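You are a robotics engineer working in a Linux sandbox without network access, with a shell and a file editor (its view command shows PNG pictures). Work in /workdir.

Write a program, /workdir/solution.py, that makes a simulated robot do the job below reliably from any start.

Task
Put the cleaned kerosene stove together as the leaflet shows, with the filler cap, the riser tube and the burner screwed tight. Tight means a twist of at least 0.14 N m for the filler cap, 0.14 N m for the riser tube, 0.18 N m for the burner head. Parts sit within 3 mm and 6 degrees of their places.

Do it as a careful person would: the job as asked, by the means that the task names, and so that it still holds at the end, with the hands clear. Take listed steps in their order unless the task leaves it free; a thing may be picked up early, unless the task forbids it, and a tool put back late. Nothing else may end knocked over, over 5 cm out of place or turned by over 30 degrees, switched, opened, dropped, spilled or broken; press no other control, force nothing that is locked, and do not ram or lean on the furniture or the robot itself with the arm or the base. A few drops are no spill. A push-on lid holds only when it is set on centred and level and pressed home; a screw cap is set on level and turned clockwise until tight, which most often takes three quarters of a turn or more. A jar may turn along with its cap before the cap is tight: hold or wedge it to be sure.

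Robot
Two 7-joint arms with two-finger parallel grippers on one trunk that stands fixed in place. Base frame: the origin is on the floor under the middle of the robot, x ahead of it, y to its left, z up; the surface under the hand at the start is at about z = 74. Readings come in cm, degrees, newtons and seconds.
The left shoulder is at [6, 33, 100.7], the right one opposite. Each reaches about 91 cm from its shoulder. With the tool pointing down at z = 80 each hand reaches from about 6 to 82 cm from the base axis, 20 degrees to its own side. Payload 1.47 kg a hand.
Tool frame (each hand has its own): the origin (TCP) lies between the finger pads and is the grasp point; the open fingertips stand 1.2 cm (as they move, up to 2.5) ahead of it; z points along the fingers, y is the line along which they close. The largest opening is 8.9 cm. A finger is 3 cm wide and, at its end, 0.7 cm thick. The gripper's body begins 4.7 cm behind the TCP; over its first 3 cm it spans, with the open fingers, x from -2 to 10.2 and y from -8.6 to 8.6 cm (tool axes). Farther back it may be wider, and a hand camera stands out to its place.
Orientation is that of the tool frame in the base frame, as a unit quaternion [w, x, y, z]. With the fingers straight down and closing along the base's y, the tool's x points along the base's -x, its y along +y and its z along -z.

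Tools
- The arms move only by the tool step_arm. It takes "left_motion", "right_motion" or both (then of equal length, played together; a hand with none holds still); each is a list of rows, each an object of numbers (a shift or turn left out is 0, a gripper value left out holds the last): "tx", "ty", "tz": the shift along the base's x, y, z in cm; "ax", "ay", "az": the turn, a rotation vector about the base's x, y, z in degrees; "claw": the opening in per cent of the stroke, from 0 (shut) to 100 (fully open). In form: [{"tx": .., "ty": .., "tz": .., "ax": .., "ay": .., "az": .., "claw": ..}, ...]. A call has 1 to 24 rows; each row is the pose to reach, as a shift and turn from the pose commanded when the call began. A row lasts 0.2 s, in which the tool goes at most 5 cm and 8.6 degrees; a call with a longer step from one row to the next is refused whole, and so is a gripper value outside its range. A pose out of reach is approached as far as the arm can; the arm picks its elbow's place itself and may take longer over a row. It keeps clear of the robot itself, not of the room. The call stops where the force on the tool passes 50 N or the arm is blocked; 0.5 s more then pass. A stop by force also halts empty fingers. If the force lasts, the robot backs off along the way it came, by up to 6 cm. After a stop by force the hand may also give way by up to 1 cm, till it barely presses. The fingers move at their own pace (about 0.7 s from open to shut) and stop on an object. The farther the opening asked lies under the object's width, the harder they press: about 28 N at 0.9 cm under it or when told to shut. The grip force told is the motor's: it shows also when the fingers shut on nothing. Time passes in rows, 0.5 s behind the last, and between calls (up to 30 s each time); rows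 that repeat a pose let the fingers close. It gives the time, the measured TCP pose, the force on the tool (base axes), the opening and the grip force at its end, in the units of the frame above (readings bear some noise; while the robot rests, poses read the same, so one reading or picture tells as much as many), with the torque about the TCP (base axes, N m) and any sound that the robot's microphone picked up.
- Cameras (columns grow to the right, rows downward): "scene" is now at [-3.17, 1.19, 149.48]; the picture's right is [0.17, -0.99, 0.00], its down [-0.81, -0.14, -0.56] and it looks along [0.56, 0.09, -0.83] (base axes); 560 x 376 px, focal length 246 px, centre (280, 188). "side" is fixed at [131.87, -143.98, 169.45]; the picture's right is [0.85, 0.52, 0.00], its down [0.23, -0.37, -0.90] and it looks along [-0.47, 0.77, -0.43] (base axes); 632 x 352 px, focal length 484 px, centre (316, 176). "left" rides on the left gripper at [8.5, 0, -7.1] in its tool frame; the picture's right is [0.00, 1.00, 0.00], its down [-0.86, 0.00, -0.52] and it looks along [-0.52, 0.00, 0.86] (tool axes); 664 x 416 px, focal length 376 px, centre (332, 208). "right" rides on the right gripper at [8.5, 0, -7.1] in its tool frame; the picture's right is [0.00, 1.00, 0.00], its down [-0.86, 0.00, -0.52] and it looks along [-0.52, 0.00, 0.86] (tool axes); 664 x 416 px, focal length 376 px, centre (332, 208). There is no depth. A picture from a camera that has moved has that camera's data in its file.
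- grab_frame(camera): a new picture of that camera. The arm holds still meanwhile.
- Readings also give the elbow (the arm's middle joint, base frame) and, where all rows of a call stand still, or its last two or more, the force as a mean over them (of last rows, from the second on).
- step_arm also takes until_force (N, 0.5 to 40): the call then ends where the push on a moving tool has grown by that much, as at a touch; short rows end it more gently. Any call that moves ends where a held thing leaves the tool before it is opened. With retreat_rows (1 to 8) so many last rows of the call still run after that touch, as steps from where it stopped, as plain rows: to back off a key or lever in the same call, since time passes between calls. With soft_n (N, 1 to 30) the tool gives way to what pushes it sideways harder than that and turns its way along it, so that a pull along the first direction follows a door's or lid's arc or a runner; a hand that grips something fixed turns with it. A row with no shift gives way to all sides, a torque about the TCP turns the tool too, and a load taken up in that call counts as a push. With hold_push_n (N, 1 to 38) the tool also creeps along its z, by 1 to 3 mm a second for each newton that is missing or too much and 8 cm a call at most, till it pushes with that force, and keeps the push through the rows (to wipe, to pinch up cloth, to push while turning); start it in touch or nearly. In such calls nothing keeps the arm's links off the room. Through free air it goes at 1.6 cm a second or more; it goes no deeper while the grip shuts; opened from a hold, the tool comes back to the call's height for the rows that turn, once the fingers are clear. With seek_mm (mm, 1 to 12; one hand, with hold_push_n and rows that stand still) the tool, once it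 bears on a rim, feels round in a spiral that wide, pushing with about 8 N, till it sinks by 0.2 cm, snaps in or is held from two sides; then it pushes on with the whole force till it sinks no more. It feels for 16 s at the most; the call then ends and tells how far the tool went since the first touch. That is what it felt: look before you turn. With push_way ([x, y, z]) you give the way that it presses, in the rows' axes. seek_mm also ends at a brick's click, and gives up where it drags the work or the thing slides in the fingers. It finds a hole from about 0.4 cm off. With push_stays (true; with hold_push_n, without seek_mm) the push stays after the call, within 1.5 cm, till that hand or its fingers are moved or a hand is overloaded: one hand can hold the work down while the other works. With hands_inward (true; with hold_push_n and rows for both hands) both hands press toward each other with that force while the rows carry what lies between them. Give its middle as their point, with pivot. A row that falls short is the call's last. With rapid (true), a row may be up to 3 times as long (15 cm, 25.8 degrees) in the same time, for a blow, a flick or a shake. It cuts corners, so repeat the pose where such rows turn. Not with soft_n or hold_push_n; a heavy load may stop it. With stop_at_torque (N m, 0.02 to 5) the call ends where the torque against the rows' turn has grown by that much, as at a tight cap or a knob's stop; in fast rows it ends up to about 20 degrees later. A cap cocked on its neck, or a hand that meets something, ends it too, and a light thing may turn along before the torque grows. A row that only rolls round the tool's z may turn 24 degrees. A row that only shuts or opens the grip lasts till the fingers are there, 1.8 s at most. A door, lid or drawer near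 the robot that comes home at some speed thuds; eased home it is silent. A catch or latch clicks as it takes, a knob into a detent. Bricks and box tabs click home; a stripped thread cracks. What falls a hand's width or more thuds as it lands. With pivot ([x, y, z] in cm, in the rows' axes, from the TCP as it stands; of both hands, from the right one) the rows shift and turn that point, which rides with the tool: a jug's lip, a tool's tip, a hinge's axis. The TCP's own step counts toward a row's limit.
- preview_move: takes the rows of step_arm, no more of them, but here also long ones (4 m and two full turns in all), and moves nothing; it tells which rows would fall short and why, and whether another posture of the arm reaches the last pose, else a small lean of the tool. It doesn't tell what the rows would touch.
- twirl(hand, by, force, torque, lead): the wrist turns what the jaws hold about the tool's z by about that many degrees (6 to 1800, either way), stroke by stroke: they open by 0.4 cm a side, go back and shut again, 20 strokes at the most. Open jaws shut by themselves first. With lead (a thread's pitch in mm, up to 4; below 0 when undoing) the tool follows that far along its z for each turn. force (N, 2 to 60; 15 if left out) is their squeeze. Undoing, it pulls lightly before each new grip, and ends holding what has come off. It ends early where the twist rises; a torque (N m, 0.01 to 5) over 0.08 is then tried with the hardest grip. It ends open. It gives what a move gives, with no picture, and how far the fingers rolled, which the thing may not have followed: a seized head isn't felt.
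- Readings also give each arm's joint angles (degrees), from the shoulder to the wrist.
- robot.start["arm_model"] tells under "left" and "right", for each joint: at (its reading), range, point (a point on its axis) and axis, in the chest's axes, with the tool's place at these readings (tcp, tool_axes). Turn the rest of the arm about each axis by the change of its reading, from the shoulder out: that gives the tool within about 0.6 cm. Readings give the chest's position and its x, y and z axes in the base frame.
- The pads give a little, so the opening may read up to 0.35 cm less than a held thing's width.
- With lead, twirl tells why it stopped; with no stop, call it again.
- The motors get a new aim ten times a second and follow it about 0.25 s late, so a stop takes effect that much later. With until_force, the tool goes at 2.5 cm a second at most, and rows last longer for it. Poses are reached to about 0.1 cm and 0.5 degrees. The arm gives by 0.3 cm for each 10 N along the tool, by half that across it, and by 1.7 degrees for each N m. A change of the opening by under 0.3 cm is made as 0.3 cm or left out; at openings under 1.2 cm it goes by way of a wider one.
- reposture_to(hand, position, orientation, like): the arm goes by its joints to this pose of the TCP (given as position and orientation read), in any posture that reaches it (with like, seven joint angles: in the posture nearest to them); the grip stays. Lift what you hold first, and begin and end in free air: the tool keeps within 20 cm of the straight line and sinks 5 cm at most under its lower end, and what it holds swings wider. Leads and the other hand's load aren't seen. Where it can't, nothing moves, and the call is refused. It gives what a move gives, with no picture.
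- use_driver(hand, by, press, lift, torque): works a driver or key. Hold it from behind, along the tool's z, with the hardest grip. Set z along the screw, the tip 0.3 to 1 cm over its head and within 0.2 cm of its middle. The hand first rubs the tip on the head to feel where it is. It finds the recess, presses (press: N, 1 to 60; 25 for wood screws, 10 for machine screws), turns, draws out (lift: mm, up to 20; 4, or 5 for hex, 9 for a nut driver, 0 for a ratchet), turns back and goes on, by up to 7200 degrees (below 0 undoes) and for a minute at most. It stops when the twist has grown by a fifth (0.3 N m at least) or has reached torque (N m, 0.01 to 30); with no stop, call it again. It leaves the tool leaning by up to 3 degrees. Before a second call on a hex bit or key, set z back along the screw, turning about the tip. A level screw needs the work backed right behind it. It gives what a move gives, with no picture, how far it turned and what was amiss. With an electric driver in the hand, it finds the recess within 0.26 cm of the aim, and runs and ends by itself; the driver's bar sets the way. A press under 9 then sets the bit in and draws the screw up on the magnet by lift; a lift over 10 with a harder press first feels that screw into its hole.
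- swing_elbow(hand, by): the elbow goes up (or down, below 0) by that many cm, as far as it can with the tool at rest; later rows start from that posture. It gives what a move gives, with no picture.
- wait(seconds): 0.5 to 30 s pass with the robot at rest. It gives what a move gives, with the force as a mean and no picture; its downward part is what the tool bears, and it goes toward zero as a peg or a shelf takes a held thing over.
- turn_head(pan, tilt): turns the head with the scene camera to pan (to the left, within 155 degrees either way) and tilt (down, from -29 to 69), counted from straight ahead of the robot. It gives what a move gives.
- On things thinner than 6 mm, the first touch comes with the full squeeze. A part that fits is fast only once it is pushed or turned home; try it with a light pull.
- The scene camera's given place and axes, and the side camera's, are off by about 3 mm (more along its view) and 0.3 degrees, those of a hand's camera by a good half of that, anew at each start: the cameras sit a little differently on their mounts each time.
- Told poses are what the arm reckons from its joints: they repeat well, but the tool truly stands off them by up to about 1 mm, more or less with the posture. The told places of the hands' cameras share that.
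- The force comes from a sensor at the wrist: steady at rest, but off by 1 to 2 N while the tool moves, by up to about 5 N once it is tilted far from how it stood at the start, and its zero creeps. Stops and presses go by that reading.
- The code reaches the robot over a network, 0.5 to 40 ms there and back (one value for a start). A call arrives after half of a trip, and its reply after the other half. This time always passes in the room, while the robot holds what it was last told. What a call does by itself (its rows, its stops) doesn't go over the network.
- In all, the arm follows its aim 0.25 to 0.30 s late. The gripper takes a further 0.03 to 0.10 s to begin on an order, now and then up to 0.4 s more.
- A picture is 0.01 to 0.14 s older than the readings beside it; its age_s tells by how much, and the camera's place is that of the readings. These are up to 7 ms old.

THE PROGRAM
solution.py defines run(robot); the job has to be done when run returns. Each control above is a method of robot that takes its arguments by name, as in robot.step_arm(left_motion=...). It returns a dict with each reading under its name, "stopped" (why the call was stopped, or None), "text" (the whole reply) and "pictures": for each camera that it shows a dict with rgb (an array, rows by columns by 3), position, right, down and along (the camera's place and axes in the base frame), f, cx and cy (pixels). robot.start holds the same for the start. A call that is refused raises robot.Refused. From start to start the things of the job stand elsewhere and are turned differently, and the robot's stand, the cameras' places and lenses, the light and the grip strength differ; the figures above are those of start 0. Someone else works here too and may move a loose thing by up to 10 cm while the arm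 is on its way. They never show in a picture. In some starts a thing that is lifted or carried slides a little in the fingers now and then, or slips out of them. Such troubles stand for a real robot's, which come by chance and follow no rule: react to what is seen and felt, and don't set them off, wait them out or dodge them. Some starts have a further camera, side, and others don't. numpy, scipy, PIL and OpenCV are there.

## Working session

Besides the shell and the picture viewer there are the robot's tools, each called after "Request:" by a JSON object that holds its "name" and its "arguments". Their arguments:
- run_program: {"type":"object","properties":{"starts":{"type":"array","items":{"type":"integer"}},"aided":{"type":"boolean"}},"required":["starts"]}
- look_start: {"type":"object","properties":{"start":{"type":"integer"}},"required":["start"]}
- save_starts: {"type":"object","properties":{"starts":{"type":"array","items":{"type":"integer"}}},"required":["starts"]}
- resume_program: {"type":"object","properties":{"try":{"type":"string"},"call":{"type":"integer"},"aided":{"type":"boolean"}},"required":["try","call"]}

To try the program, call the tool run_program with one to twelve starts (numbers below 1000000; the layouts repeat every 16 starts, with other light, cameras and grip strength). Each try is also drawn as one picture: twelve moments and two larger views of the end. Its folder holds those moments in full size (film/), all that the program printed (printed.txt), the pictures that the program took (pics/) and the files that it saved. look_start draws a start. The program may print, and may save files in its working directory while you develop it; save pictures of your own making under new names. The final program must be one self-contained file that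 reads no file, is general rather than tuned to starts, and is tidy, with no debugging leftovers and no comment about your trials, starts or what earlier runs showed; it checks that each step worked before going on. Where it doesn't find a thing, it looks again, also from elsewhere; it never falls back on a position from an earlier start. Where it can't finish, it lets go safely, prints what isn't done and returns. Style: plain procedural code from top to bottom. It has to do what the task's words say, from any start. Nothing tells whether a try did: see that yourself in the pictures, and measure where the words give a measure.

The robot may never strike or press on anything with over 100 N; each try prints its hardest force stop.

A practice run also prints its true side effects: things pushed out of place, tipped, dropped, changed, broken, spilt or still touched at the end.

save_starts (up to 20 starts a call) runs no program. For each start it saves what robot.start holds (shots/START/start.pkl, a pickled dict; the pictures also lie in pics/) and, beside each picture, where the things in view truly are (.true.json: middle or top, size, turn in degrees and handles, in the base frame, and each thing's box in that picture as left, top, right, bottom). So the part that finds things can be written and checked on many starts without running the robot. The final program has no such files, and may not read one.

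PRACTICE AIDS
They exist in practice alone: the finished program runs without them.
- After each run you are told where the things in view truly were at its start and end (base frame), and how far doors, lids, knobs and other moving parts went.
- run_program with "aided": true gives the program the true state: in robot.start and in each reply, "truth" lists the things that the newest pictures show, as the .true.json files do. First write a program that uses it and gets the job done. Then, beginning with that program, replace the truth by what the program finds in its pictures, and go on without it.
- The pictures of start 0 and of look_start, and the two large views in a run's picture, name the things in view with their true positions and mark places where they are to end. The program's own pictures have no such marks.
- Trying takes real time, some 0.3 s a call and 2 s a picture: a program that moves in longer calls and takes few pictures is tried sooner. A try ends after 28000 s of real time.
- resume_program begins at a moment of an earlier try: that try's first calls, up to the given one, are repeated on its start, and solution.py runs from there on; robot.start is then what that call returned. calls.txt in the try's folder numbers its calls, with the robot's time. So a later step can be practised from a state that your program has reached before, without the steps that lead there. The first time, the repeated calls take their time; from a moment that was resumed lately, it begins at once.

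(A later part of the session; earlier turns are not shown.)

```bash
cd /workdir && sed -n 44,215p src/35_search.py; ls tmp/*.py | tail -30; grep -l "drop0\|drop\*\|drop%" tmp/*.py dev/*.py
```

```text
    """How surely each pixel is yellowish, or so bright that it has no colour left."""
    r, g, b = np.moveaxis(rgb, -1, 0)
    yellow = np.minimum(((r - b) / (r + b + 10) - 0.12) / 0.15, ((g - b) / (np.abs(r - b) + 5) - 0.2) / 0.2)
    return np.clip(np.maximum(yellow, (rgb.min(-1) - 215) / 20), 0, 1)


def silhouettes(view, shapes):
    mask = np.zeros(view['rgb'].shape[:2], np.uint8)
    for shape, T in shapes:
        for corners in project(view, apply(T, shape['V']))[0][shape['F']]:
            cv2.fillConvexPoly(mask, np.int32(np.clip(corners, -9999, 9999)), 1)
    return mask


def cues(view, blur):
    """For each pixel: the direction of its edge (two numbers), its four tones, whether it is in plain view, and fresh too."""
    if blur not in view['cues']:
        light = np.log(view['rgb'] + 12)
        gx, gy = (cv2.Sobel(light, -1, k, 1 - k, scale=1 / 8) for k in (1, 0))
        xx, yy, xy = (gx * gx).sum(2), (gy * gy).sum(2), (gx * gy).sum(2)
        edges = np.dstack([xx - yy, 2 * xy]) / (xx + yy + 0.004)[..., None]
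        red = np.clip(3 * (light[..., 0] + light[..., 2] - 2 * light[..., 1]) - 1, 0, 1)
        grey = np.clip(4 * (light[..., 0] - light[..., 2]), -9, 0.5)
        maps = np.dstack([edges * (1 + blur / 3) * view['fresh'][..., None], brass(view['rgb']), 10 - 2.5 * light.mean(2), red, grey])
        maps = cv2.GaussianBlur(maps, (0, 0), blur)
        plain = cv2.erode(1 - silhouettes(view, view['hiders']), np.ones((7, 7)), borderValue=0)
        maps = np.dstack([maps, plain, plain * view['fresh']]) / CUE_STEP
        view['cues'][blur] = np.clip(maps.round(), -127, 127).astype(np.int8).reshape(-1, 8)
    return view['cues'][blur]


def cues_at(view, blur, u):
    """The cues at pixels, which are given as columns and rows."""
    h, w = view['rgb'].shape[:2]
    index = np.clip(u[1] + 0.5, 0, h - 1).astype(int) * w + np.clip(u[0] + 0.5, 0, w - 1).astype(int)
    return cues(view, blur).take(index, 0) * CUE_STEP


def templates(name, rotations, eye):
    """A thing's templates, which of them suits each of many poses, and its rotation; eye points from each to the camera."""
    if name not in TEMPLATES:
        rolled = [rot(X, 90) @ rot(Z, roll) for roll in range(0, 360, 20)] if name == 'leg' else rests(name)
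        turned = [rot(Y, -a) for a in range(0, 181, 10)] if name in PROFILES else rolled
        TEMPLATES[name] = np.array([template(name, R) for R in turned]), np.array([R[2] for R in turned])
    shapes, sides = TEMPLATES[name]
    if name not in PROFILES:
        return shapes, np.argmax((eye[:, None] @ rotations)[:, 0] @ sides.T, 1), rotations
    axis = rotations[:, :, 2]
    side = np.cross(axis, eye) + 1e-6
    sine = np.linalg.norm(side, axis=1)
    side /= sine[:, None]
    slant = np.degrees(np.arctan2(sine, (axis * eye).sum(1)))
    return shapes, np.round(slant / 10).astype(int), np.stack([np.cross(side, axis), side, axis], 2)


def likeness(name, views, centres, rotations, blur, step=1):
    """How well the views show the thing at each of many poses of its middle; about 1 at best."""
    total, seen = np.zeros((2, len(centres)))
    tone, rim = TONES.get(name, BRASS), 40 // step
    for view in views:
        some = inside(view, project(view, centres)[0], -12 * np.abs(SHAPES[name]['V'][:, :2]).max())
        eye = view['T'][:3, 3] - centres[some]
        shapes, which, R = templates(name, rotations[some], eye)
        own = shapes[:, :, ::step][which]
        points, normals = (own @ np.float32(R.transpose(0, 2, 1) @ view['T'][:3, :3])[:, None]).transpose(1, 3, 0, 2)
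        points = points - np.float32(eye @ view['T'][:3, :3]).T[:, :, None]
        slope = points[:2] / np.maximum(points[2], 0.5)
        n = normals[:2] - slope * normals[2]
        n /= np.sqrt(n[0] ** 2 + n[1] ** 2 + 1e-9)
        u = slope * np.float32(view['f']) + np.float32(view['centre'])[:, None, None]
        on = cues_at(view, blur, u)
        within, beyond = (cues_at(view, blur, (u + side * (1 + blur) * n)[..., :rim]) for side in (-1, 1))
        score = ((on[..., 0] * (n[0] ** 2 - n[1] ** 2) + on[..., 1] * 2 * n[0] * n[1]) * on[..., PLAIN]).mean(1)
        if tone:
            contrast = (np.clip(within[..., tone] - beyond[..., tone], -1, 1) * on[:, :rim, FRESH]).mean(1)
            score = 0.6 * score + (0.4 * contrast if tone != RED else np.minimum(contrast, 0.25))
        if tone in (DARK, None):
            score -= 0.5 * (within[..., BRASS] * on[:, :rim, PLAIN]).mean(1)
        total[some] += score
        seen[some] += on[..., PLAIN].mean(1)
    return total / (np.maximum(seen, min(0.8 * len(views), 1.5)) + 0.1 * min(len(views), 2))


def promising(name, views, spots):
    """The spots where the views show the thing's colour."""
    tone = TONES.get(name, BRASS)
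    if tone not in (BRASS, RED) or name == 'rack blocks':
        return spots
    shown = np.zeros(len(spots), bool)
    for height in (1.5, 3, 7):
        there = np.array([cues_at(view, 3, project(view, np.c_[spots, np.full(len(spots), TABLE + height)])[0].T) for view in views])
        shown |= (there[..., tone] * there[..., PLAIN]).sum(0) > 0.25 * there[..., PLAIN].sum(0)
    if not shown.any():
        return spots
    return spots[cKDTree(spots[shown]).query(spots, distance_upper_bound=5)[0] < (4 if tone == RED else 1)]


def ground(points):
    """The height of the table, or of the plate on it, under each point."""
    height = np.full(points.shape[:-1], TABLE)
    for name, (low, high) in PLATES.items():
        if name in POSES:
            own = apply(np.linalg.inv(POSES[name]), points)
            height[(own[..., 0] > low[0]) & (own[..., 0] < high[0]) & (own[..., 1] > low[1]) & (own[..., 1] < high[1])] += PLATE
    return height


def resting(name, centres, rotations):
    """The heights at which the middle of a thing so placed and turned touches the ground."""
    if name in LEVEL:
        return np.full(len(centres), TABLE + middle(name)[2])
    points = (POINTS[name][::1 + len(POINTS[name]) // 500] - middle(name)) @ rotations.transpose(0, 2, 1)
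    return (ground(points + centres[:, None]) - points[..., 2]).max(1) + PLATE * (name == 'pan ring')


def laid(name, spot, R):
    """The pose of a thing that rests, turned by R, with its middle over the spot."""
    centre = np.r_[spot, 0.0]
    centre[2] = resting(kind(name), centre[None], R[None])[0]
    return frame(R, centre - R @ middle(kind(name)))


def search(name, views, spots, count=12):
    """The likeliest poses of a thing that rests near one of the spots (x, y), the best first, with their likeness."""
    size = np.ptp(SHAPES[name]['V'], axis=0).max()
    spots = promising(name, views, spots)
    if size > 30:
        spots = spots[np.unique(np.round(spots / 1.5), axis=0, return_index=True)[1]]
    centres = np.c_[spots, np.zeros(len(spots))]
    floor = TABLE if name in LEVEL else ground(centres)
    found = []
    for rest in rests(name):
        centres[:, 2] = floor + resting(name, np.zeros((1, 3)), rest[None]) - TABLE
        round_ = name in PROFILES and abs(rest[2, 2]) > 0.99
        for yaw in np.arange(0, 360, 360 if round_ else 30 if size < 10 else 8):
            R = rot(Z, yaw) @ rest
            score = likeness(name, views, centres, np.broadcast_to(R, (len(spots), 3, 3)), 6 if size > 30 else 3, 2)
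            found += [(score[i], centres[i].copy(), R) for i in np.argsort(-score)[:40]]
    seeds = []
    for score, centre, R in sorted(found, key=lambda f: -f[0]):
        if len(seeds) < count and all(np.linalg.norm(centre - c) > 1.5 or angle(R[:, 2], S[:, 2]) > 35 for c, S in seeds):
            seeds.append((centre, R))
    best = []
    for T, score in sorted((anneal(name, views, *seed, size) for seed in seeds), key=lambda f: -f[1]):
        if all(distance(T, P)[0] > 0.5 or angle(T[:3, 2], P[:3, 2]) > 12 for P, _ in best):
            best.append((T, score))
    return best


def anneal(name, views, centre, R, size):
    """Climbs to the likeliest low resting pose near the given one by trying ever smaller changes."""
    chance = np.random.default_rng(0)
    lean = 0 if name in LEVEL else 0.8 / size
    for width, blur in ((1, 3), (1, 3), (0.7, 2), (0.5, 2), (0.5, 1), (0.35, 1), (0.25, 1), (0.15, 1)):
        change = chance.normal(0, width, (200, 6)) * [0.5, 0.5, 0, lean, lean, 1.2 / size]
        change[:80, 3:5], change[0] = 0, 0
        centres, rotations = centre + change[:, :3], Rotation.from_rotvec(change[:, 3:]).as_matrix() @ R
        centres[:, 2] = resting(name, centres, rotations)
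        score = likeness(name, views, centres, rotations, blur)
        best = np.argmax(score - 0.4 * centres[:, 2])
        centre, R = centres[best], rotations[best]
    return frame(R, centre - R @ middle(name)), score[best]


def refine(name, T, views, reach=(4, 2.5, 2)):
    """Fits the pose of a resting thing from a close guess; where the ground is even, it lies flat on it."""
    spread = np.array([0.5, 0.5, 0.5, 5, 5, 5.0])
    floor = ground(apply(T, POINTS[name]))
    if name in ('tank', *PLATES):
        T, spread = frame(rot(Z, heading(T[:3, 0])), [*T[:2, 3], TABLE]), [0.5, 0.5, 0.08, 0.15, 0.15, 4]
    elif abs(T[2, 2]) > 0.98 and np.ptp(floor[apply(T, POINTS[name])[:, 2] < T[2, 3] + 9]) == 0 or abs(T[2, 2]) > 0.995:
        T = laid(name, apply(T, middle(name))[:2], swing(T[:3, 2], Z * T[2, 2]) @ T[:3, :3])
tmp/t20.py
tmp/t21.py
tmp/t22.py
tmp/t23.py
tmp/t3.py
tmp/t30.py
tmp/t31.py
tmp/t32.py
tmp/t33.py
tmp/t34.py
tmp/t35.py
tmp/t36.py
tmp/t37.py
tmp/t38.py
tmp/t39.py
tmp/t4.py
tmp/t40.py
tmp/t41.py
tmp/t42.py
tmp/t43.py
tmp/t44.py
tmp/t46.py
tmp/t47.py
tmp/t48.py
tmp/t49.py
tmp/t5.py
tmp/t6.py
tmp/t7.py
tmp/t8.py
tmp/t9.py
tmp/t3.py
tmp/t4.py
tmp/t6.py
tmp/t8.py
dev/dl.py
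dev/drop.py
```

```bash
cd /workdir && ls src dev && wc -l src/*.py && cat dev/build.sh && cat src/65_nudge.py
```

```text
dev:
L
ba.py
base.py
build.sh
crop.py
data.py
dbg.py
dl.py
drop.py
droplegs.py
e1.py
e2.py
e3.py
e4.py
e5.py
e6.py
e7.py
e8.py
e9.py
ed.py
exp1.py
exp2.py
fake.py
kin.py
lab.py
lint.py
m_common.py
m_fing.py
m_parts.py
m_tank.py
m_tank2.py
mkscenes.py
only.py
only_filler.py
push.py
raw.py
selfcol.py
show.py
stress.py
sv.py
t_plan.py
t_search.py
t_show.py
t_survey.py
tight.py
tight2.py
tumble.py
vz.py

src:
00_head.py
10_geom.py
20_shapes.py
30_fit.py
35_search.py
40_arms.py
45_camera.py
50_travel.py
55_survey.py
57_fallen.py
60_grasp.py
65_nudge.py
70_mount.py
80_run.py
    19 src/00_head.py
   104 src/10_geom.py
   109 src/20_shapes.py
   142 src/30_fit.py
   237 src/35_search.py
   158 src/40_arms.py
    40 src/45_camera.py
   259 src/50_travel.py
   226 src/55_survey.py
   140 src/57_fallen.py
   353 src/60_grasp.py
    57 src/65_nudge.py
   236 src/70_mount.py
    71 src/80_run.py
  2151 total
#!/bin/bash
# usage: build.sh [dev files appended]; with none, the logging lines are stripped
cd /workdir; python3 - "$@" <<'P'
import glob,sys,re
s='\n\n\n'.join(open(f).read().strip('\n') for f in sorted(glob.glob('src/*.py'))+['dev/'+a for a in sys.argv[1:]])+'\n'
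if not sys.argv[1:]:
    s=re.sub(r'(?m)^ +(log|note|checkpoint)\(.*\n','',s)
open('solution.py','w').write(s)
compile(s,'solution.py','exec')
P
# ----------------------------------------------------- parts in a tight spot

SHUT = 0.2


def ways_into_the_open(name):
    """The level shifts that a part is free to make, each with a merit for the room that it gains and the middle that it nears."""
    points, others = apply(POSES[name], POINTS[kind(name)][::4]), things(name)
    tree = cKDTree(others[others[:, 2] > points[:, 2].min() + 0.4])

    def room(way, most):
        return np.minimum(tree.query(points + way, distance_upper_bound=most)[0], most).mean()

    ways = [rot(Z, a) @ X * length for a in range(0, 360, 20) for length in (3, 6)]
    return [(room(way, 5) + room(way + 10 * Z, 12) - np.linalg.norm((centre_of(name) + way)[:2] - (45, 0)) / 3, way)
            for way in ways if all(room(way * share, 1) > room(0, 1) - 0.02 for share in np.linspace(0, 1, 8))]


def behind(points, target, R, way):
    """The tool pose, turned by R, from which the lowest edge of the shut fingers goes the way to the target and meets the points."""
    edge = np.r_[-np.clip(5 * R[2, :2], -1, 1) * (1.55, 0.8), fingertip(SHUT)]
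    poses = [frame(R, target - R @ edge - back * unit(way)) for back in np.arange(0, 12, 0.4)]
    return next((T for P, T in zip(poses, poses[1:]) if clearance(P, SHUT, points) > 0), None)


def plan_push(name):
    """Chooses a hand, a tool pose behind a part, and a push from there that brings the part into the open."""
    chance, points, pushes = np.random.default_rng(), apply(POSES[name], POINTS[kind(name)]), []
    trees, crowd = {hand: surroundings(hand, name) for hand in HANDS}, cKDTree(things())
    for merit, way in ways_into_the_open(name):
        for lean, azimuth, roll, up in chance.uniform(0, (60, 360, 360, 1), (80, 4)):
            target = (centre_of(name) + chance.choice(points)) / 2
            target[2] = max(points[:, 2].min(), TABLE) + 0.25 + up * np.ptp(points[:, 2]) / 3
            aside = np.linalg.norm(np.cross(target - centre_of(name), unit(way))[2])
            pushes.append((merit - lean / 20 - aside / 2, way, target, rot(Z, azimuth) @ rot(Y, 180 - lean) @ rot(Z, roll)))
    for _, way, target, R in sorted(pushes, key=lambda push: -push[0]):
        T = behind(points, target, R, way)
        for hand in HANDS if T is not None else ():
            if all(ease(hand, shift(share * way) @ T, [SHUT], trees[hand] if share else crowd) is not None for share in (0, 1, 0.5)):
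                return hand, T, way
    raise Trouble('there is no way to take the %s' % name)


def nudge(name):
    """Pushes a part that cannot be taken where it lies into the open. It has to be looked for afterward."""
    hand, T, way = plan_push(name)
    log('push', hand, T[:3, 3], T[:3, 2], way)
    engage(hand)
    set_gap(hand, SHUT)
    go(hand, T @ shift(0, 0, -5))
    move(hand, shift(0, 0, -0.3) @ T, 1.0, until_force=3)
    start = tool(hand)
    if distance(start, T)[0] < 0.6:
        move(hand, shift(way + 0.1 * Z) @ start, 0.5, until_force=6)
    STATE['fallen'][name] = [], shift(tool(hand)[:3, 3] - start[:3, 3]) @ POSES[name]
    STATE['lost'].add(name)
    move(hand, shift(-0.4 * unit(way)) @ tool(hand) @ shift(0, 0, -5))
```

```bash
cd /workdir && cat src/57_fallen.py
```

```text
# -------------------------------------------------------------- fallen parts


def relief(name):
    """A function that gives, over any points, the height of the top of all known things but the named one."""
    def cells(points):
        return tuple(np.clip((points[..., k] + 100) / 0.6, 0, 399).astype(int) for k in (0, 1))

    points, heights = things(name), np.full((400, 400), TABLE)
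    np.maximum.at(heights, cells(points), points[:, 2])
    return lambda points: heights[cells(points)]


def look_again(before):
    """Takes a picture from the same place as an earlier one. Only what has changed in it counts as fresh."""
    engage(before['hand'])
    go(before['hand'], before['tool'], before['gap'])
    view = look(before['hand'])
    return changes(view, before)


def changes(view, before):
    pixels = np.moveaxis(np.indices(view['fresh'].shape)[::-1], 0, -1)
    new, old = np.log(view['rgb'] + 80), np.log(sample(before['rgb'], project(before, on_level(view, pixels, TABLE))[0]) + 80)
    old += np.median(new - old, (0, 1))
    beyond = np.maximum(new - cv2.dilate(old, np.ones((3, 3))), cv2.erode(old, np.ones((3, 3))) - new).max(2)
    return {**view, 'fresh': cv2.dilate(np.float32(cv2.blur(beyond, (3, 3)) > 0.04), np.ones((7, 7)))}


def unexplained(name, view):
    """The view without the edges of all other known things."""
    fresh = np.ones_like(view['fresh'])
    for thing in POSES.keys() - {name}:
        front = [hider for hider in among(thing, [view])[0]['hiders'] if hider[1] is not POSES[name]]
        columns, rows = np.int32(outline({**view, 'hiders': front}, SHAPES[kind(thing)], POSES[thing], 1.5)[1] + 0.5).T
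        fresh[rows, columns] = 0
    return {**view, 'fresh': view['fresh'] * cv2.erode(fresh, np.ones((5, 5))), 'cues': {}}


def climb(name, views, centres, rotations, rounds):
    """Lets many poses of a thing's middle climb, each on its own, to likelier ones, and drops the worst round by round.

    Returns the poses that are left and differ, the best first.
    """
    chance, size = np.random.default_rng(0), np.ptp(SHAPES[name]['V'], axis=0).max()
    for count, tries, width, blur in rounds:
        change = chance.normal(0, width, (count, tries, 6)) * np.repeat([0.5, 1.6 / size], 3)
        change[:, 0] = 0
        centres = (centres[:count, None] + change[..., :3]).reshape(-1, 3)
        rotations = np.repeat(rotations[:count], tries, 0) @ Rotation.from_rotvec(change[..., 3:].reshape(-1, 3)).as_matrix()
        score = likeness(name, views, centres, rotations, blur, 1 + (blur > 2)).reshape(count, tries)
        best = (np.argmax(score, 1) + tries * np.arange(count))[np.argsort(-score.max(1))]
        centres, rotations = centres[best], rotations[best]
    found, axes = [], [2] if name in PROFILES else [0, 2]
    for centre, R in zip(centres, rotations):
        T = frame(R, centre - R @ middle(name))
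        if all(distance(T, P)[0] > 1 or max(angle(R[:, k], P[:3, k]) for k in axes) > 20 for P in found):
            found.append(T)
    return found


def tumbled(name, views, spots):
    """Likely poses of a part that lies where it was thought to, or near one of the spots, on or against things and turned in any way."""
    shape, chance, top = kind(name), np.random.default_rng(), relief(name)
    blur = 3 if name in SMALL else 6
    centres, rotations, scores = [], [], []
    for R in Rotation.random(400, random_state=chance).as_matrix():
        there = np.c_[spots[chance.choice(len(spots), 400)], np.zeros(400)]
        points = (POINTS[shape][::1 + len(POINTS[shape]) // 100] - middle(shape)) @ R.T
        there[:, 2] = (top(points + there[:, None]) - points[:, 2]).max(1) - 0.2
        centres, rotations = centres + [there], rotations + [np.broadcast_to(R, (400, 3, 3))]
        scores.append(likeness(shape, views, there, rotations[-1], blur, 2))
    order = np.argsort(-np.concatenate(scores))
    found = [POSES[name]]
    found += climb(shape, views, np.vstack(centres)[order], np.vstack(rotations)[order],
                   [(2000, 15, 1.5, blur), (1000, 20, 1, 3), (500, 30, 0.7, 3), (250, 40, 0.5, 2), (120, 50, 0.35, 1)])
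    if name in LEGS:
        ways = np.array([T @ shift(0, 0, 9.5) @ turn(X, flip) @ turn(Z, roll) @ shift(0, 0, slide - 9.5)
                         for T in found[:5] for flip in (0, 180) for roll in range(0, 360, 30) for slide in (-3, -1.5, 0, 1.5, 3)])
        found = climb(shape, views, (ways @ [*middle(shape), 1])[:, :3], ways[:, :3, :3],
                      [(len(ways), 30, 0.7, 2), (len(ways) // 2, 40, 0.5, 2), (60, 100, 0.3, 1), (40, 100, 0.2, 1)])
    return found[:8]


def locate(name, views, spot):
    """The likeliest pose of a part that fell over the spot, and its merit. It may lie anywhere on the ground, or propped up near by."""
    shape, views, found = kind(name), [unexplained(name, view) for view in views], []
    flat = [T for T, _ in candidates(shape, views, np.r_[TOP, STAND])]
    for k, T in enumerate(flat + tumbled(name, views, near(spot, 14 if name in SMALL else 20))):
        if name.endswith('ring') and T[2, 2] < 0:
            T = T @ shift(2 * middle(shape)) @ turn(X, 180)
        T, support = fit(SHAPES[shape], T, among(name, views), [0.4] * 3 + [6] * 3, (6, 3, 2))
        like = likeness(shape, views, apply(T, middle(shape))[None], T[None, :3, :3], 1)[0]
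        log('   guess', k < len(flat), apply(T, middle(shape)), T[:3, 2], round(support, 2), round(like, 2))
        found.append((T, np.sqrt(support * max(like, 0)) + 0.03 * (k < len(flat))))
    return max(found, key=lambda f: f[1])


def recover(name):
    """Finds a part that has fallen: back where it was, on its seat, or elsewhere, which a closer look then has to bear out."""
    sources, left = STATE['fallen'][name]
    points = apply(left, POINTS[kind(name)])
    POSES[name] = shift(0, 0, min((relief(name)(points) - points[:, 2]).max(), 0)) @ left
    spot, views = centre_of(name), look_at(name)
    T, merit = max((refit(name, T, views) for T in (*sources, rest_on_seat(name))), key=lambda f: f[1])
    if merit < FOUND:
        views += [look_again(view) for view in STATE['overview']]
        for _ in range(3):
            T, merit = locate(name, views, spot)
            if merit < 0.2 or np.linalg.norm(apply(T, middle(kind(name))) - centre_of(name)) < 1:
                break
            POSES[name] = T
            views += look_at(name)
    if merit < LIKELY:
        raise Trouble('the %s was not found' % name)
    POSES[name] = T
    STATE['lost'].remove(name)


def settled(name, T):
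    """The pose of a part at rest on the ground, if it all but lies so; else T, raised a little if it dips into the ground."""
    spot, points = apply(T, middle(kind(name)))[:2], POINTS[kind(name)]
    for rest in rests(kind(name)):
        P = laid(name, spot, swing(T[:3, :3] @ rest[2], Z) @ T[:3, :3])
        if np.abs(apply(P, points) - apply(T, points)).max() < 0.45:
            return P
    return shift(0, 0, np.clip(laid(name, spot, T[:3, :3])[2, 3] - T[2, 3], 0, 0.3)) @ T


def reversed_cap(T):
    return T @ shift(0, 0, 1.45) @ turn(X, 180)


def wrong_way_round(name, T, views):
    """Whether the views show the hole of a fallen filler cap at its other end, which its outline does not tell."""
    def hole_shown(P):
        open_to = [view for view in views if angle(P[:3, 3] - view['T'][:3, 3], P[:3, 2]) < 78]
        return fit(SHAPES['filler hole'], P, open_to, [0.1] * 3 + [1] * 3, (4, 2, 2))[1] or 0.33

    return name == 'filler cap' and name in STATE['fallen'] and hole_shown(reversed_cap(T)) > hole_shown(T)
```

```bash
cd /workdir && cat src/70_mount.py src/80_run.py
```

```text
# ------------------------------------------------------------------ mounting

ORDER = ('filler cap', 'pump plunger', 'riser tube', 'spirit cup', 'burner head', 'flame ring', 'flame cap', *LEGS, 'pan ring')
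RISER = CENTRE_NECK @ shift(0, 0, 0.05)
BURNER = RISER @ shift(0, 0, 3.68)
# For each part: its place in the tank's frame, how far above that it first meets what takes it,
# and how far above that it comes to rest when it is only set on.
SEATS = {'filler cap': (FILLER_NECK, 1.0, 0.52), 'pump plunger': (PUMP_MOUTH @ shift(0, 0, -3.96), 3.96, 0),
         'riser tube': (RISER, 0.95, 0.48), 'spirit cup': (RISER @ shift(0, 0, 3.4), 1.29, 0),
         'burner head': (BURNER, 1.01, 0.42), 'flame ring': (BURNER @ shift(0, 0, 3.48), 1.4, 0),
         'flame cap': (BURNER @ shift(0, 0, 4.2), 0.7, 0), 'pan ring': (shift(0, 0, 19.22), 1.41, 0),
         **{name: (place @ shift(0, 0, -3.5), 3.5, 0) for name, place in zip(LEGS, SOCKETS)}}
TWISTS = {'filler cap': 0.14, 'riser tube': 0.14, 'burner head': 0.18}
PITCH = 0.15


def seat(name):
    return POSES['tank'] @ SEATS[name][0]


def rest_on_seat(name):
    return seat(name) @ shift(0, 0, SEATS[name][2])


def lookout(hand, name, P, rolls):
    """A tool pose that holds the load above P, turned by one of the rolls, with the seat in view; None if there is none."""
    entry, rest = SEATS[name][1:]
    hover = entry - rest + np.clip(0.8 + 1.6 * np.abs(SHAPES[kind(name)]['V'][:, 1]).max(), slack(name) + 1, 5.5)
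    tree = cKDTree(obstacles(hand))
    for ahead, back in ((0, 0), (0, 3), (4, 6), (-4, 6), (8, 9), (-8, 9)):
        for roll in rolls:
            T = carry_to(hand, P @ turn(Z, roll) @ shift(0, 0, hover)) @ shift(ahead, 0, -back)
            x, y, depth = apply(np.linalg.inv(T @ STATE[hand]['mount']) @ seat(name), [0, 0, entry])
            if abs(x) < 0.7 * depth and abs(y) < 0.42 * depth and room_at(hand, T, gap(hand), tree) > 0.9 and not mishaps(hand, T):
                q = posture(hand, T)
                if q is not None and arm_clearance(hand, q, tree) > 1:
                    return T
    return None


def aim(hand, name):
    """Hovers over the seat and looks at it and the load from two sides. Returns the pose at which the load will rest."""
    for _ in range(3):
        engage(hand)
        ways, views = ways_to_put(hand, rest_on_seat(name)), []
        for rolls in ((70, -70, 45, -45, 25, -25), (0,)) if ways else ():
            T = lookout(hand, name, ways[0], rolls)
            if T is not None:
                go(hand, T)
                views.append(look(hand))
                if in_hand(hand, views[-1]) < 0.22:
                    raise Trouble('the %s is not seen in the fingers' % name)
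        if not views:
            raise Trouble('the %s cannot be brought to its place as it is held' % name)
        place = np.linalg.inv(POSES['tank']) @ ways[0]
        if find_stove(views):
            return POSES['tank'] @ place
        seek_stove()
    raise Trouble('the place of the %s was not found' % name)


def put(hand, name):
    """Sets the load onto its seat and lets go."""
    goal = aim(hand, name)
    insert(hand, goal, SEATS[name][1] - SEATS[name][2])
    POSES[name] = goal
    STATE['mounted'].append(name)


def inspect(name, views):
    """Checks by sight that a part sits straight and centred on its seat. Returns how high above it."""
    place = np.linalg.inv(POSES['tank']) @ POSES[name]
    if not find_stove(views, name):
        seek_stove()
        raise Trouble('the stove has been moved')
    expected = POSES['tank'] @ place
    POSES[name], support = refit(name, expected, views)
    off = np.linalg.inv(seat(name)) @ POSES[name]
    askew = angle(off[:3, 2], Z) if name in PROFILES else distance(off, np.eye(4))[1]
    log('CHECK', name, round(support, 2), off[:3, 3], round(askew, 1))
    centred = np.linalg.norm(off[:2, 3]) < (0.2 if name == 'pan ring' else 0.32)
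    raised = off[2, 3] - SEATS[name][2]
    if support < (0.38 if name in LEGS else 0.25) or not centred or raised > 0.3 or askew > (5.5 if raised > 0 else 9):
        STATE['mounted'].remove(name)
        raise Trouble('the %s does not sit in its place' % name)
    if name in PROFILES:
        POSES[name] = expected
    return off[2, 3]


def holds(hand, tree):
    """The ways to hold the tank by a leg's socket or by the empty pump tube, as (ease, tool pose, width)."""
    ways = []
    for roll in (0, 180):
        for lean in (5, 15, 25, 35, 50, 65):
            tip = shift(0.6 - 1.544 * np.cos(np.radians(lean)), 0, -1.7) @ turn(Y, -lean) @ turn(X, 180) @ turn(Z, roll)
            ways += [(place @ tip @ shift(0, 0, -fingertip(1.2)), 1.2) for place in SOCKETS]
    if 'pump plunger' not in STATE['mounted']:
        ways += [(PUMP_MOUTH @ grasp('tank', (2.14, -0.9, 0.7, ()), lean, roll), 2.14)
                 for lean in (-40, 0, 40) for roll in range(0, 360, 45)]
    ways = [(ease(hand, POSES['tank'] @ T, (width + 1.8, width + 0.5), tree), POSES['tank'] @ T, width) for T, width in ways]
    return [way for way in ways if way[0] is not None]


def plan_turning(name):
    """Chooses the hand that turns a part, its first grasp, how far it can turn, and how the other hand holds the tank."""
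    grip, tree, plans = GRIPS[name][0], cKDTree(things(name)), []
    turned = [grasp(name, grip, 0, -roll) for roll in range(0, 360, 15)]
    for hand in HANDS:
        merits = [ease(hand, seat(name) @ G, (grip[0] + 0.9, grip[0]), tree) for G in turned]
        usable = [(k, seat(name) @ G, posture(hand, seat(name) @ G)) for k, G in enumerate(turned) if merits[k] is not None]
        for merit, hold, width in holds(other(hand), tree):
            arm, scores = cKDTree(arm_points(other(hand), posture(other(hand), hold), width + 1.8)), np.full(len(turned), -9.0)
            for k, T, q in usable:
                room = min(arm_clearance(hand, q, arm), *(clearance(shift(0, 0, up) @ T, grip[0] + 2, arm.data) for up in (0, 6, 14)))
                scores[k] = merits[k] + 0.1 * min(room, 3) if room > 1.2 else -9
            for steps in (12, 10, 8, 6, 4):
                least = np.min([np.roll(scores, -k) for k in range(steps + 1)], 0)
                plans.append((merit + least.max() + steps / 20, hand, turned[np.argmax(least)], 15 * steps, hold, width))
    best = max(plans, key=lambda plan: plan[0], default=[-9])
    if best[0] < -5:
        raise Trouble('the tank cannot be held while the %s is turned' % name)
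    log('turning', round(best[0], 2), best[1], round(heading((seat(name) @ best[2])[:3, 0])), best[3], best[4][:3, 3], best[4][:3, 2], best[5])
    return best[1:]


def hold_tank(hand, T, width):
    """Shuts the hand on the tank at T, after a look at the tank from close by."""
    engage(hand)
    own = np.linalg.inv(POSES['tank']) @ T
    go(hand, T @ shift(0, 0, -5), width + 4)
    if not find_stove([look(hand)]):
        seek_stove()
        raise Trouble('the stove has been moved')
    T = POSES['tank'] @ own
    move(hand, T @ shift(0, 0, -3), opening=width + 1.8)
    STATE[hand]['holds tank'] = True
    move(hand, T, 1.0, until_force=4)
    set_gap(hand, width - 0.9)
    if abs(gap(hand) - width) > 0.4:
        raise Trouble('the fingers missed the tank')


def release_tank(hand):
    set_gap(hand, gap(hand) + 1.8)
    move(hand, tool(hand) @ shift(0, 0, -5))
    STATE[hand]['holds tank'] = False


def twist(hand):
    return reading(hand, 'wrist_torque')[2]


def roll_tool(hand, degrees, pace, **options):
    """Rolls the tool about its own z at pace degrees a row; clockwise from above. Returns why it was stopped, or None."""
    shares = np.linspace(0, 1, int(abs(degrees) / pace) + 2)[1:]
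    return play(hand, [row(spin=tool(hand)[:3, 2] * degrees * share) for share in shares], **options)['stopped']


def stroke(hand, span, pace, wanted):
    """Turns what the jaws hold clockwise by span, or till it resists with the wanted twist.

    Returns how far it went and the twist that it met.
    """
    start, zero, felt = tool(hand), twist(hand), [0.0]
    resisted = roll_tool(hand, span, pace, stop_at_torque=0.1)
    while resisted and distance(start, tool(hand))[1] < span + 5 and np.mean(felt[-2:]) < wanted and felt[-1] < 1.15 * wanted:
        play(hand, [row(spin=(0, 0, -2))] * 2)
        felt.append(twist(hand) - zero)
        resisted = len(felt) < 20 and max(felt[-3:]) > 0.05
    log('   twist', np.array(felt[1:]))
    return distance(start, tool(hand))[1], max(np.mean(felt[-2:]), felt[-1] / 1.15)


def tighten(name):
    """Screws a part that sits on its stud tight, stroke by stroke, while the other hand holds the tank."""
    hand, G, span, *hold = plan_turning(name)
    width, wanted, views, met = GRIPS[name][0][0], 1.4 * TWISTS[name], [], [0]
    hold_tank(other(hand), *hold)
    for aside in (-min(span, 90), 0):
        go(hand, seat(name) @ shift(0, 0, 6) @ turn(Z, aside) @ G, width + 2)
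        views.append(look(hand))
    inspect(name, views)
    height = (np.linalg.inv(seat(name)) @ POSES[name])[2, 3]
    move(hand, seat(name) @ shift(0, 0, height + 2) @ G, opening=width + 0.9)
    while height > -0.5 and len(met) < 30 and met[-1] < wanted and sum(felt > 1.1 * TWISTS[name] for felt in met) < 3:
        move(hand, seat(name) @ shift(0, 0, max(height, 0)) @ G)
        set_gap(hand, width - 1)
        if abs(gap(hand) - width) > 0.4:
            break
        free = height - PITCH * span / 360 > SEATS[name][2] - 0.36
        turned, felt = stroke(hand, span if free else min(span, 135), 20 if free else 6, wanted)
        height, met = height - PITCH * turned / 360, met + [felt]
        POSES[name] = seat(name) @ shift(0, 0, max(height, 0))
        set_gap(hand, width + 0.9)
        if felt < wanted:
            roll_tool(hand, -turned, 22)
    set_gap(hand, width + 0.9)
    move(hand, shift(0, 0, 6) @ tool(hand))
    engage(other(hand))
    release_tank(other(hand))
    log('tightened', name, np.array(met), 'height', round(height, 2))
    if max(met) < 1.1 * TWISTS[name]:
        raise Trouble('the %s is not tight' % name)
    POSES[name] = seat(name)


def pick_up(name):
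    """Finds a part and takes it so that it can be put in its place, if need be after pushing it or setting it down anew."""
    for _ in range(6):
        sight(name)
        plan, place = route(name, rest_on_seat(name))
        if plan is None:
            nudge(name)
            continue
        log('plan', plan['hand'], round(plan['merit'], 2), plan['width'], round(plan['opening'], 1), 'tilt', round(angle((plan['pose'] @ plan['grasp'])[:3, 2], -Z)), 'lean', grasps(name)[plan['number']][0], place is not None)
        STATE['tried'][name, plan['hand'], plan['number']] += 1
        engage(plan['hand'])
        take(name, plan)
        if place is None:
            return plan['hand']
        lay_down(plan['hand'], [place] + places_to_lay(name))
    raise Trouble('the %s could not be taken in a way that suits its place' % name)


def mount(name):
    """Takes a part, from wherever it is, to its place on the stove, fixes it there and checks it."""
    if name not in STATE['mounted']:
        hand = next((hand for hand in HANDS if STATE[hand]['load'] == name), None) or pick_up(name)
        put(hand_over(hand) if sideways(name, STATE[hand]['grip']) else hand, name)
        checkpoint('put ' + name)
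    if name in TWISTS:
        tighten(name)
    if inspect(name, look_at(name)) > 0.3:
        raise Trouble('the %s is not home' % name)
    checkpoint('done ' + name)
# ------------------------------------------------------------------- the job


def free_hands():
    """Lays down what the hands hold and lets go of the tank."""
    for hand in HANDS:
        if STATE[hand]['holds tank']:
            park(other(hand))
            release_tank(hand)
        if STATE[hand]['load']:
            lay_down(hand, places_to_lay(STATE[hand]['load']))


def persist(step, *arguments, tries=7):
    """Does a step, again and again if there is trouble. Returns the last trouble, or None once it has worked.

    The hands are freed before the first try and every third one.
    A fit or a search that has nothing to go by ends in a ValueError or an IndexError.
    """
    for attempt in range(tries):
        try:
            if attempt % 3 == 0 or any(STATE[hand]['holds tank'] for hand in HANDS):
                free_hands()
            step(*arguments)
            return None
        except (Trouble, STATE['robot'].Refused, ValueError, IndexError) as trouble:
            print('Trouble: %s.' % trouble)
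            log('TROUBLE', trouble)
            last = trouble
    return last


def assemble(left):
    """Mounts the parts in order and strikes each off the list. A leg that will not go on may wait for the other legs."""
    postponed = set()
    while left:
        name = left[0]
        if not persist(mount, name):
            left.remove(name)
        elif name in LEGS and left[1] in LEGS and name not in postponed:
            postponed.add(name)
            left.insert(-1, left.pop(0))
        else:
            return


def clear_hands():
    """Parks the hands. A load that could not be laid down elsewhere is first lowered straight down till it touches."""
    for hand in HANDS:
        if STATE[hand]['load']:
            lowest = apply(tool(hand) @ STATE[hand]['grip'], POINTS[kind(STATE[hand]['load'])])[:, 2].min()
            move(hand, shift(0, 0, TABLE - 0.5 - lowest) @ tool(hand), 1.0, until_force=3)
            let_go(hand)
    for hand in HANDS:
        park(hand)


def run(robot):
    STATE.update(robot=robot, now=robot.start, clutter=NOTHING, surveys=0, engaged='right',
                 mounted=[], taken=set(), fallen={}, lost=set(), tried=Counter())
    for hand in HANDS:
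        STATE[hand] = {'bias': np.eye(4), 'mount': TOLD_MOUNT[hand], 'sent': told_pose(hand), 'missed': [],
                       'load': None, 'holds tank': False}
    for hand in HANDS:
        move(hand, shift(0, 0, max(0, 108 - tool(hand)[2, 3])) @ tool(hand))
    left = list(ORDER)
    if not persist(survey, tries=4):
        checkpoint('surveyed')
        assemble(left)
    persist(clear_hands, tries=3)
    print('Not done: %s.' % ', '.join(left) if left else 'The stove is put together.')
```

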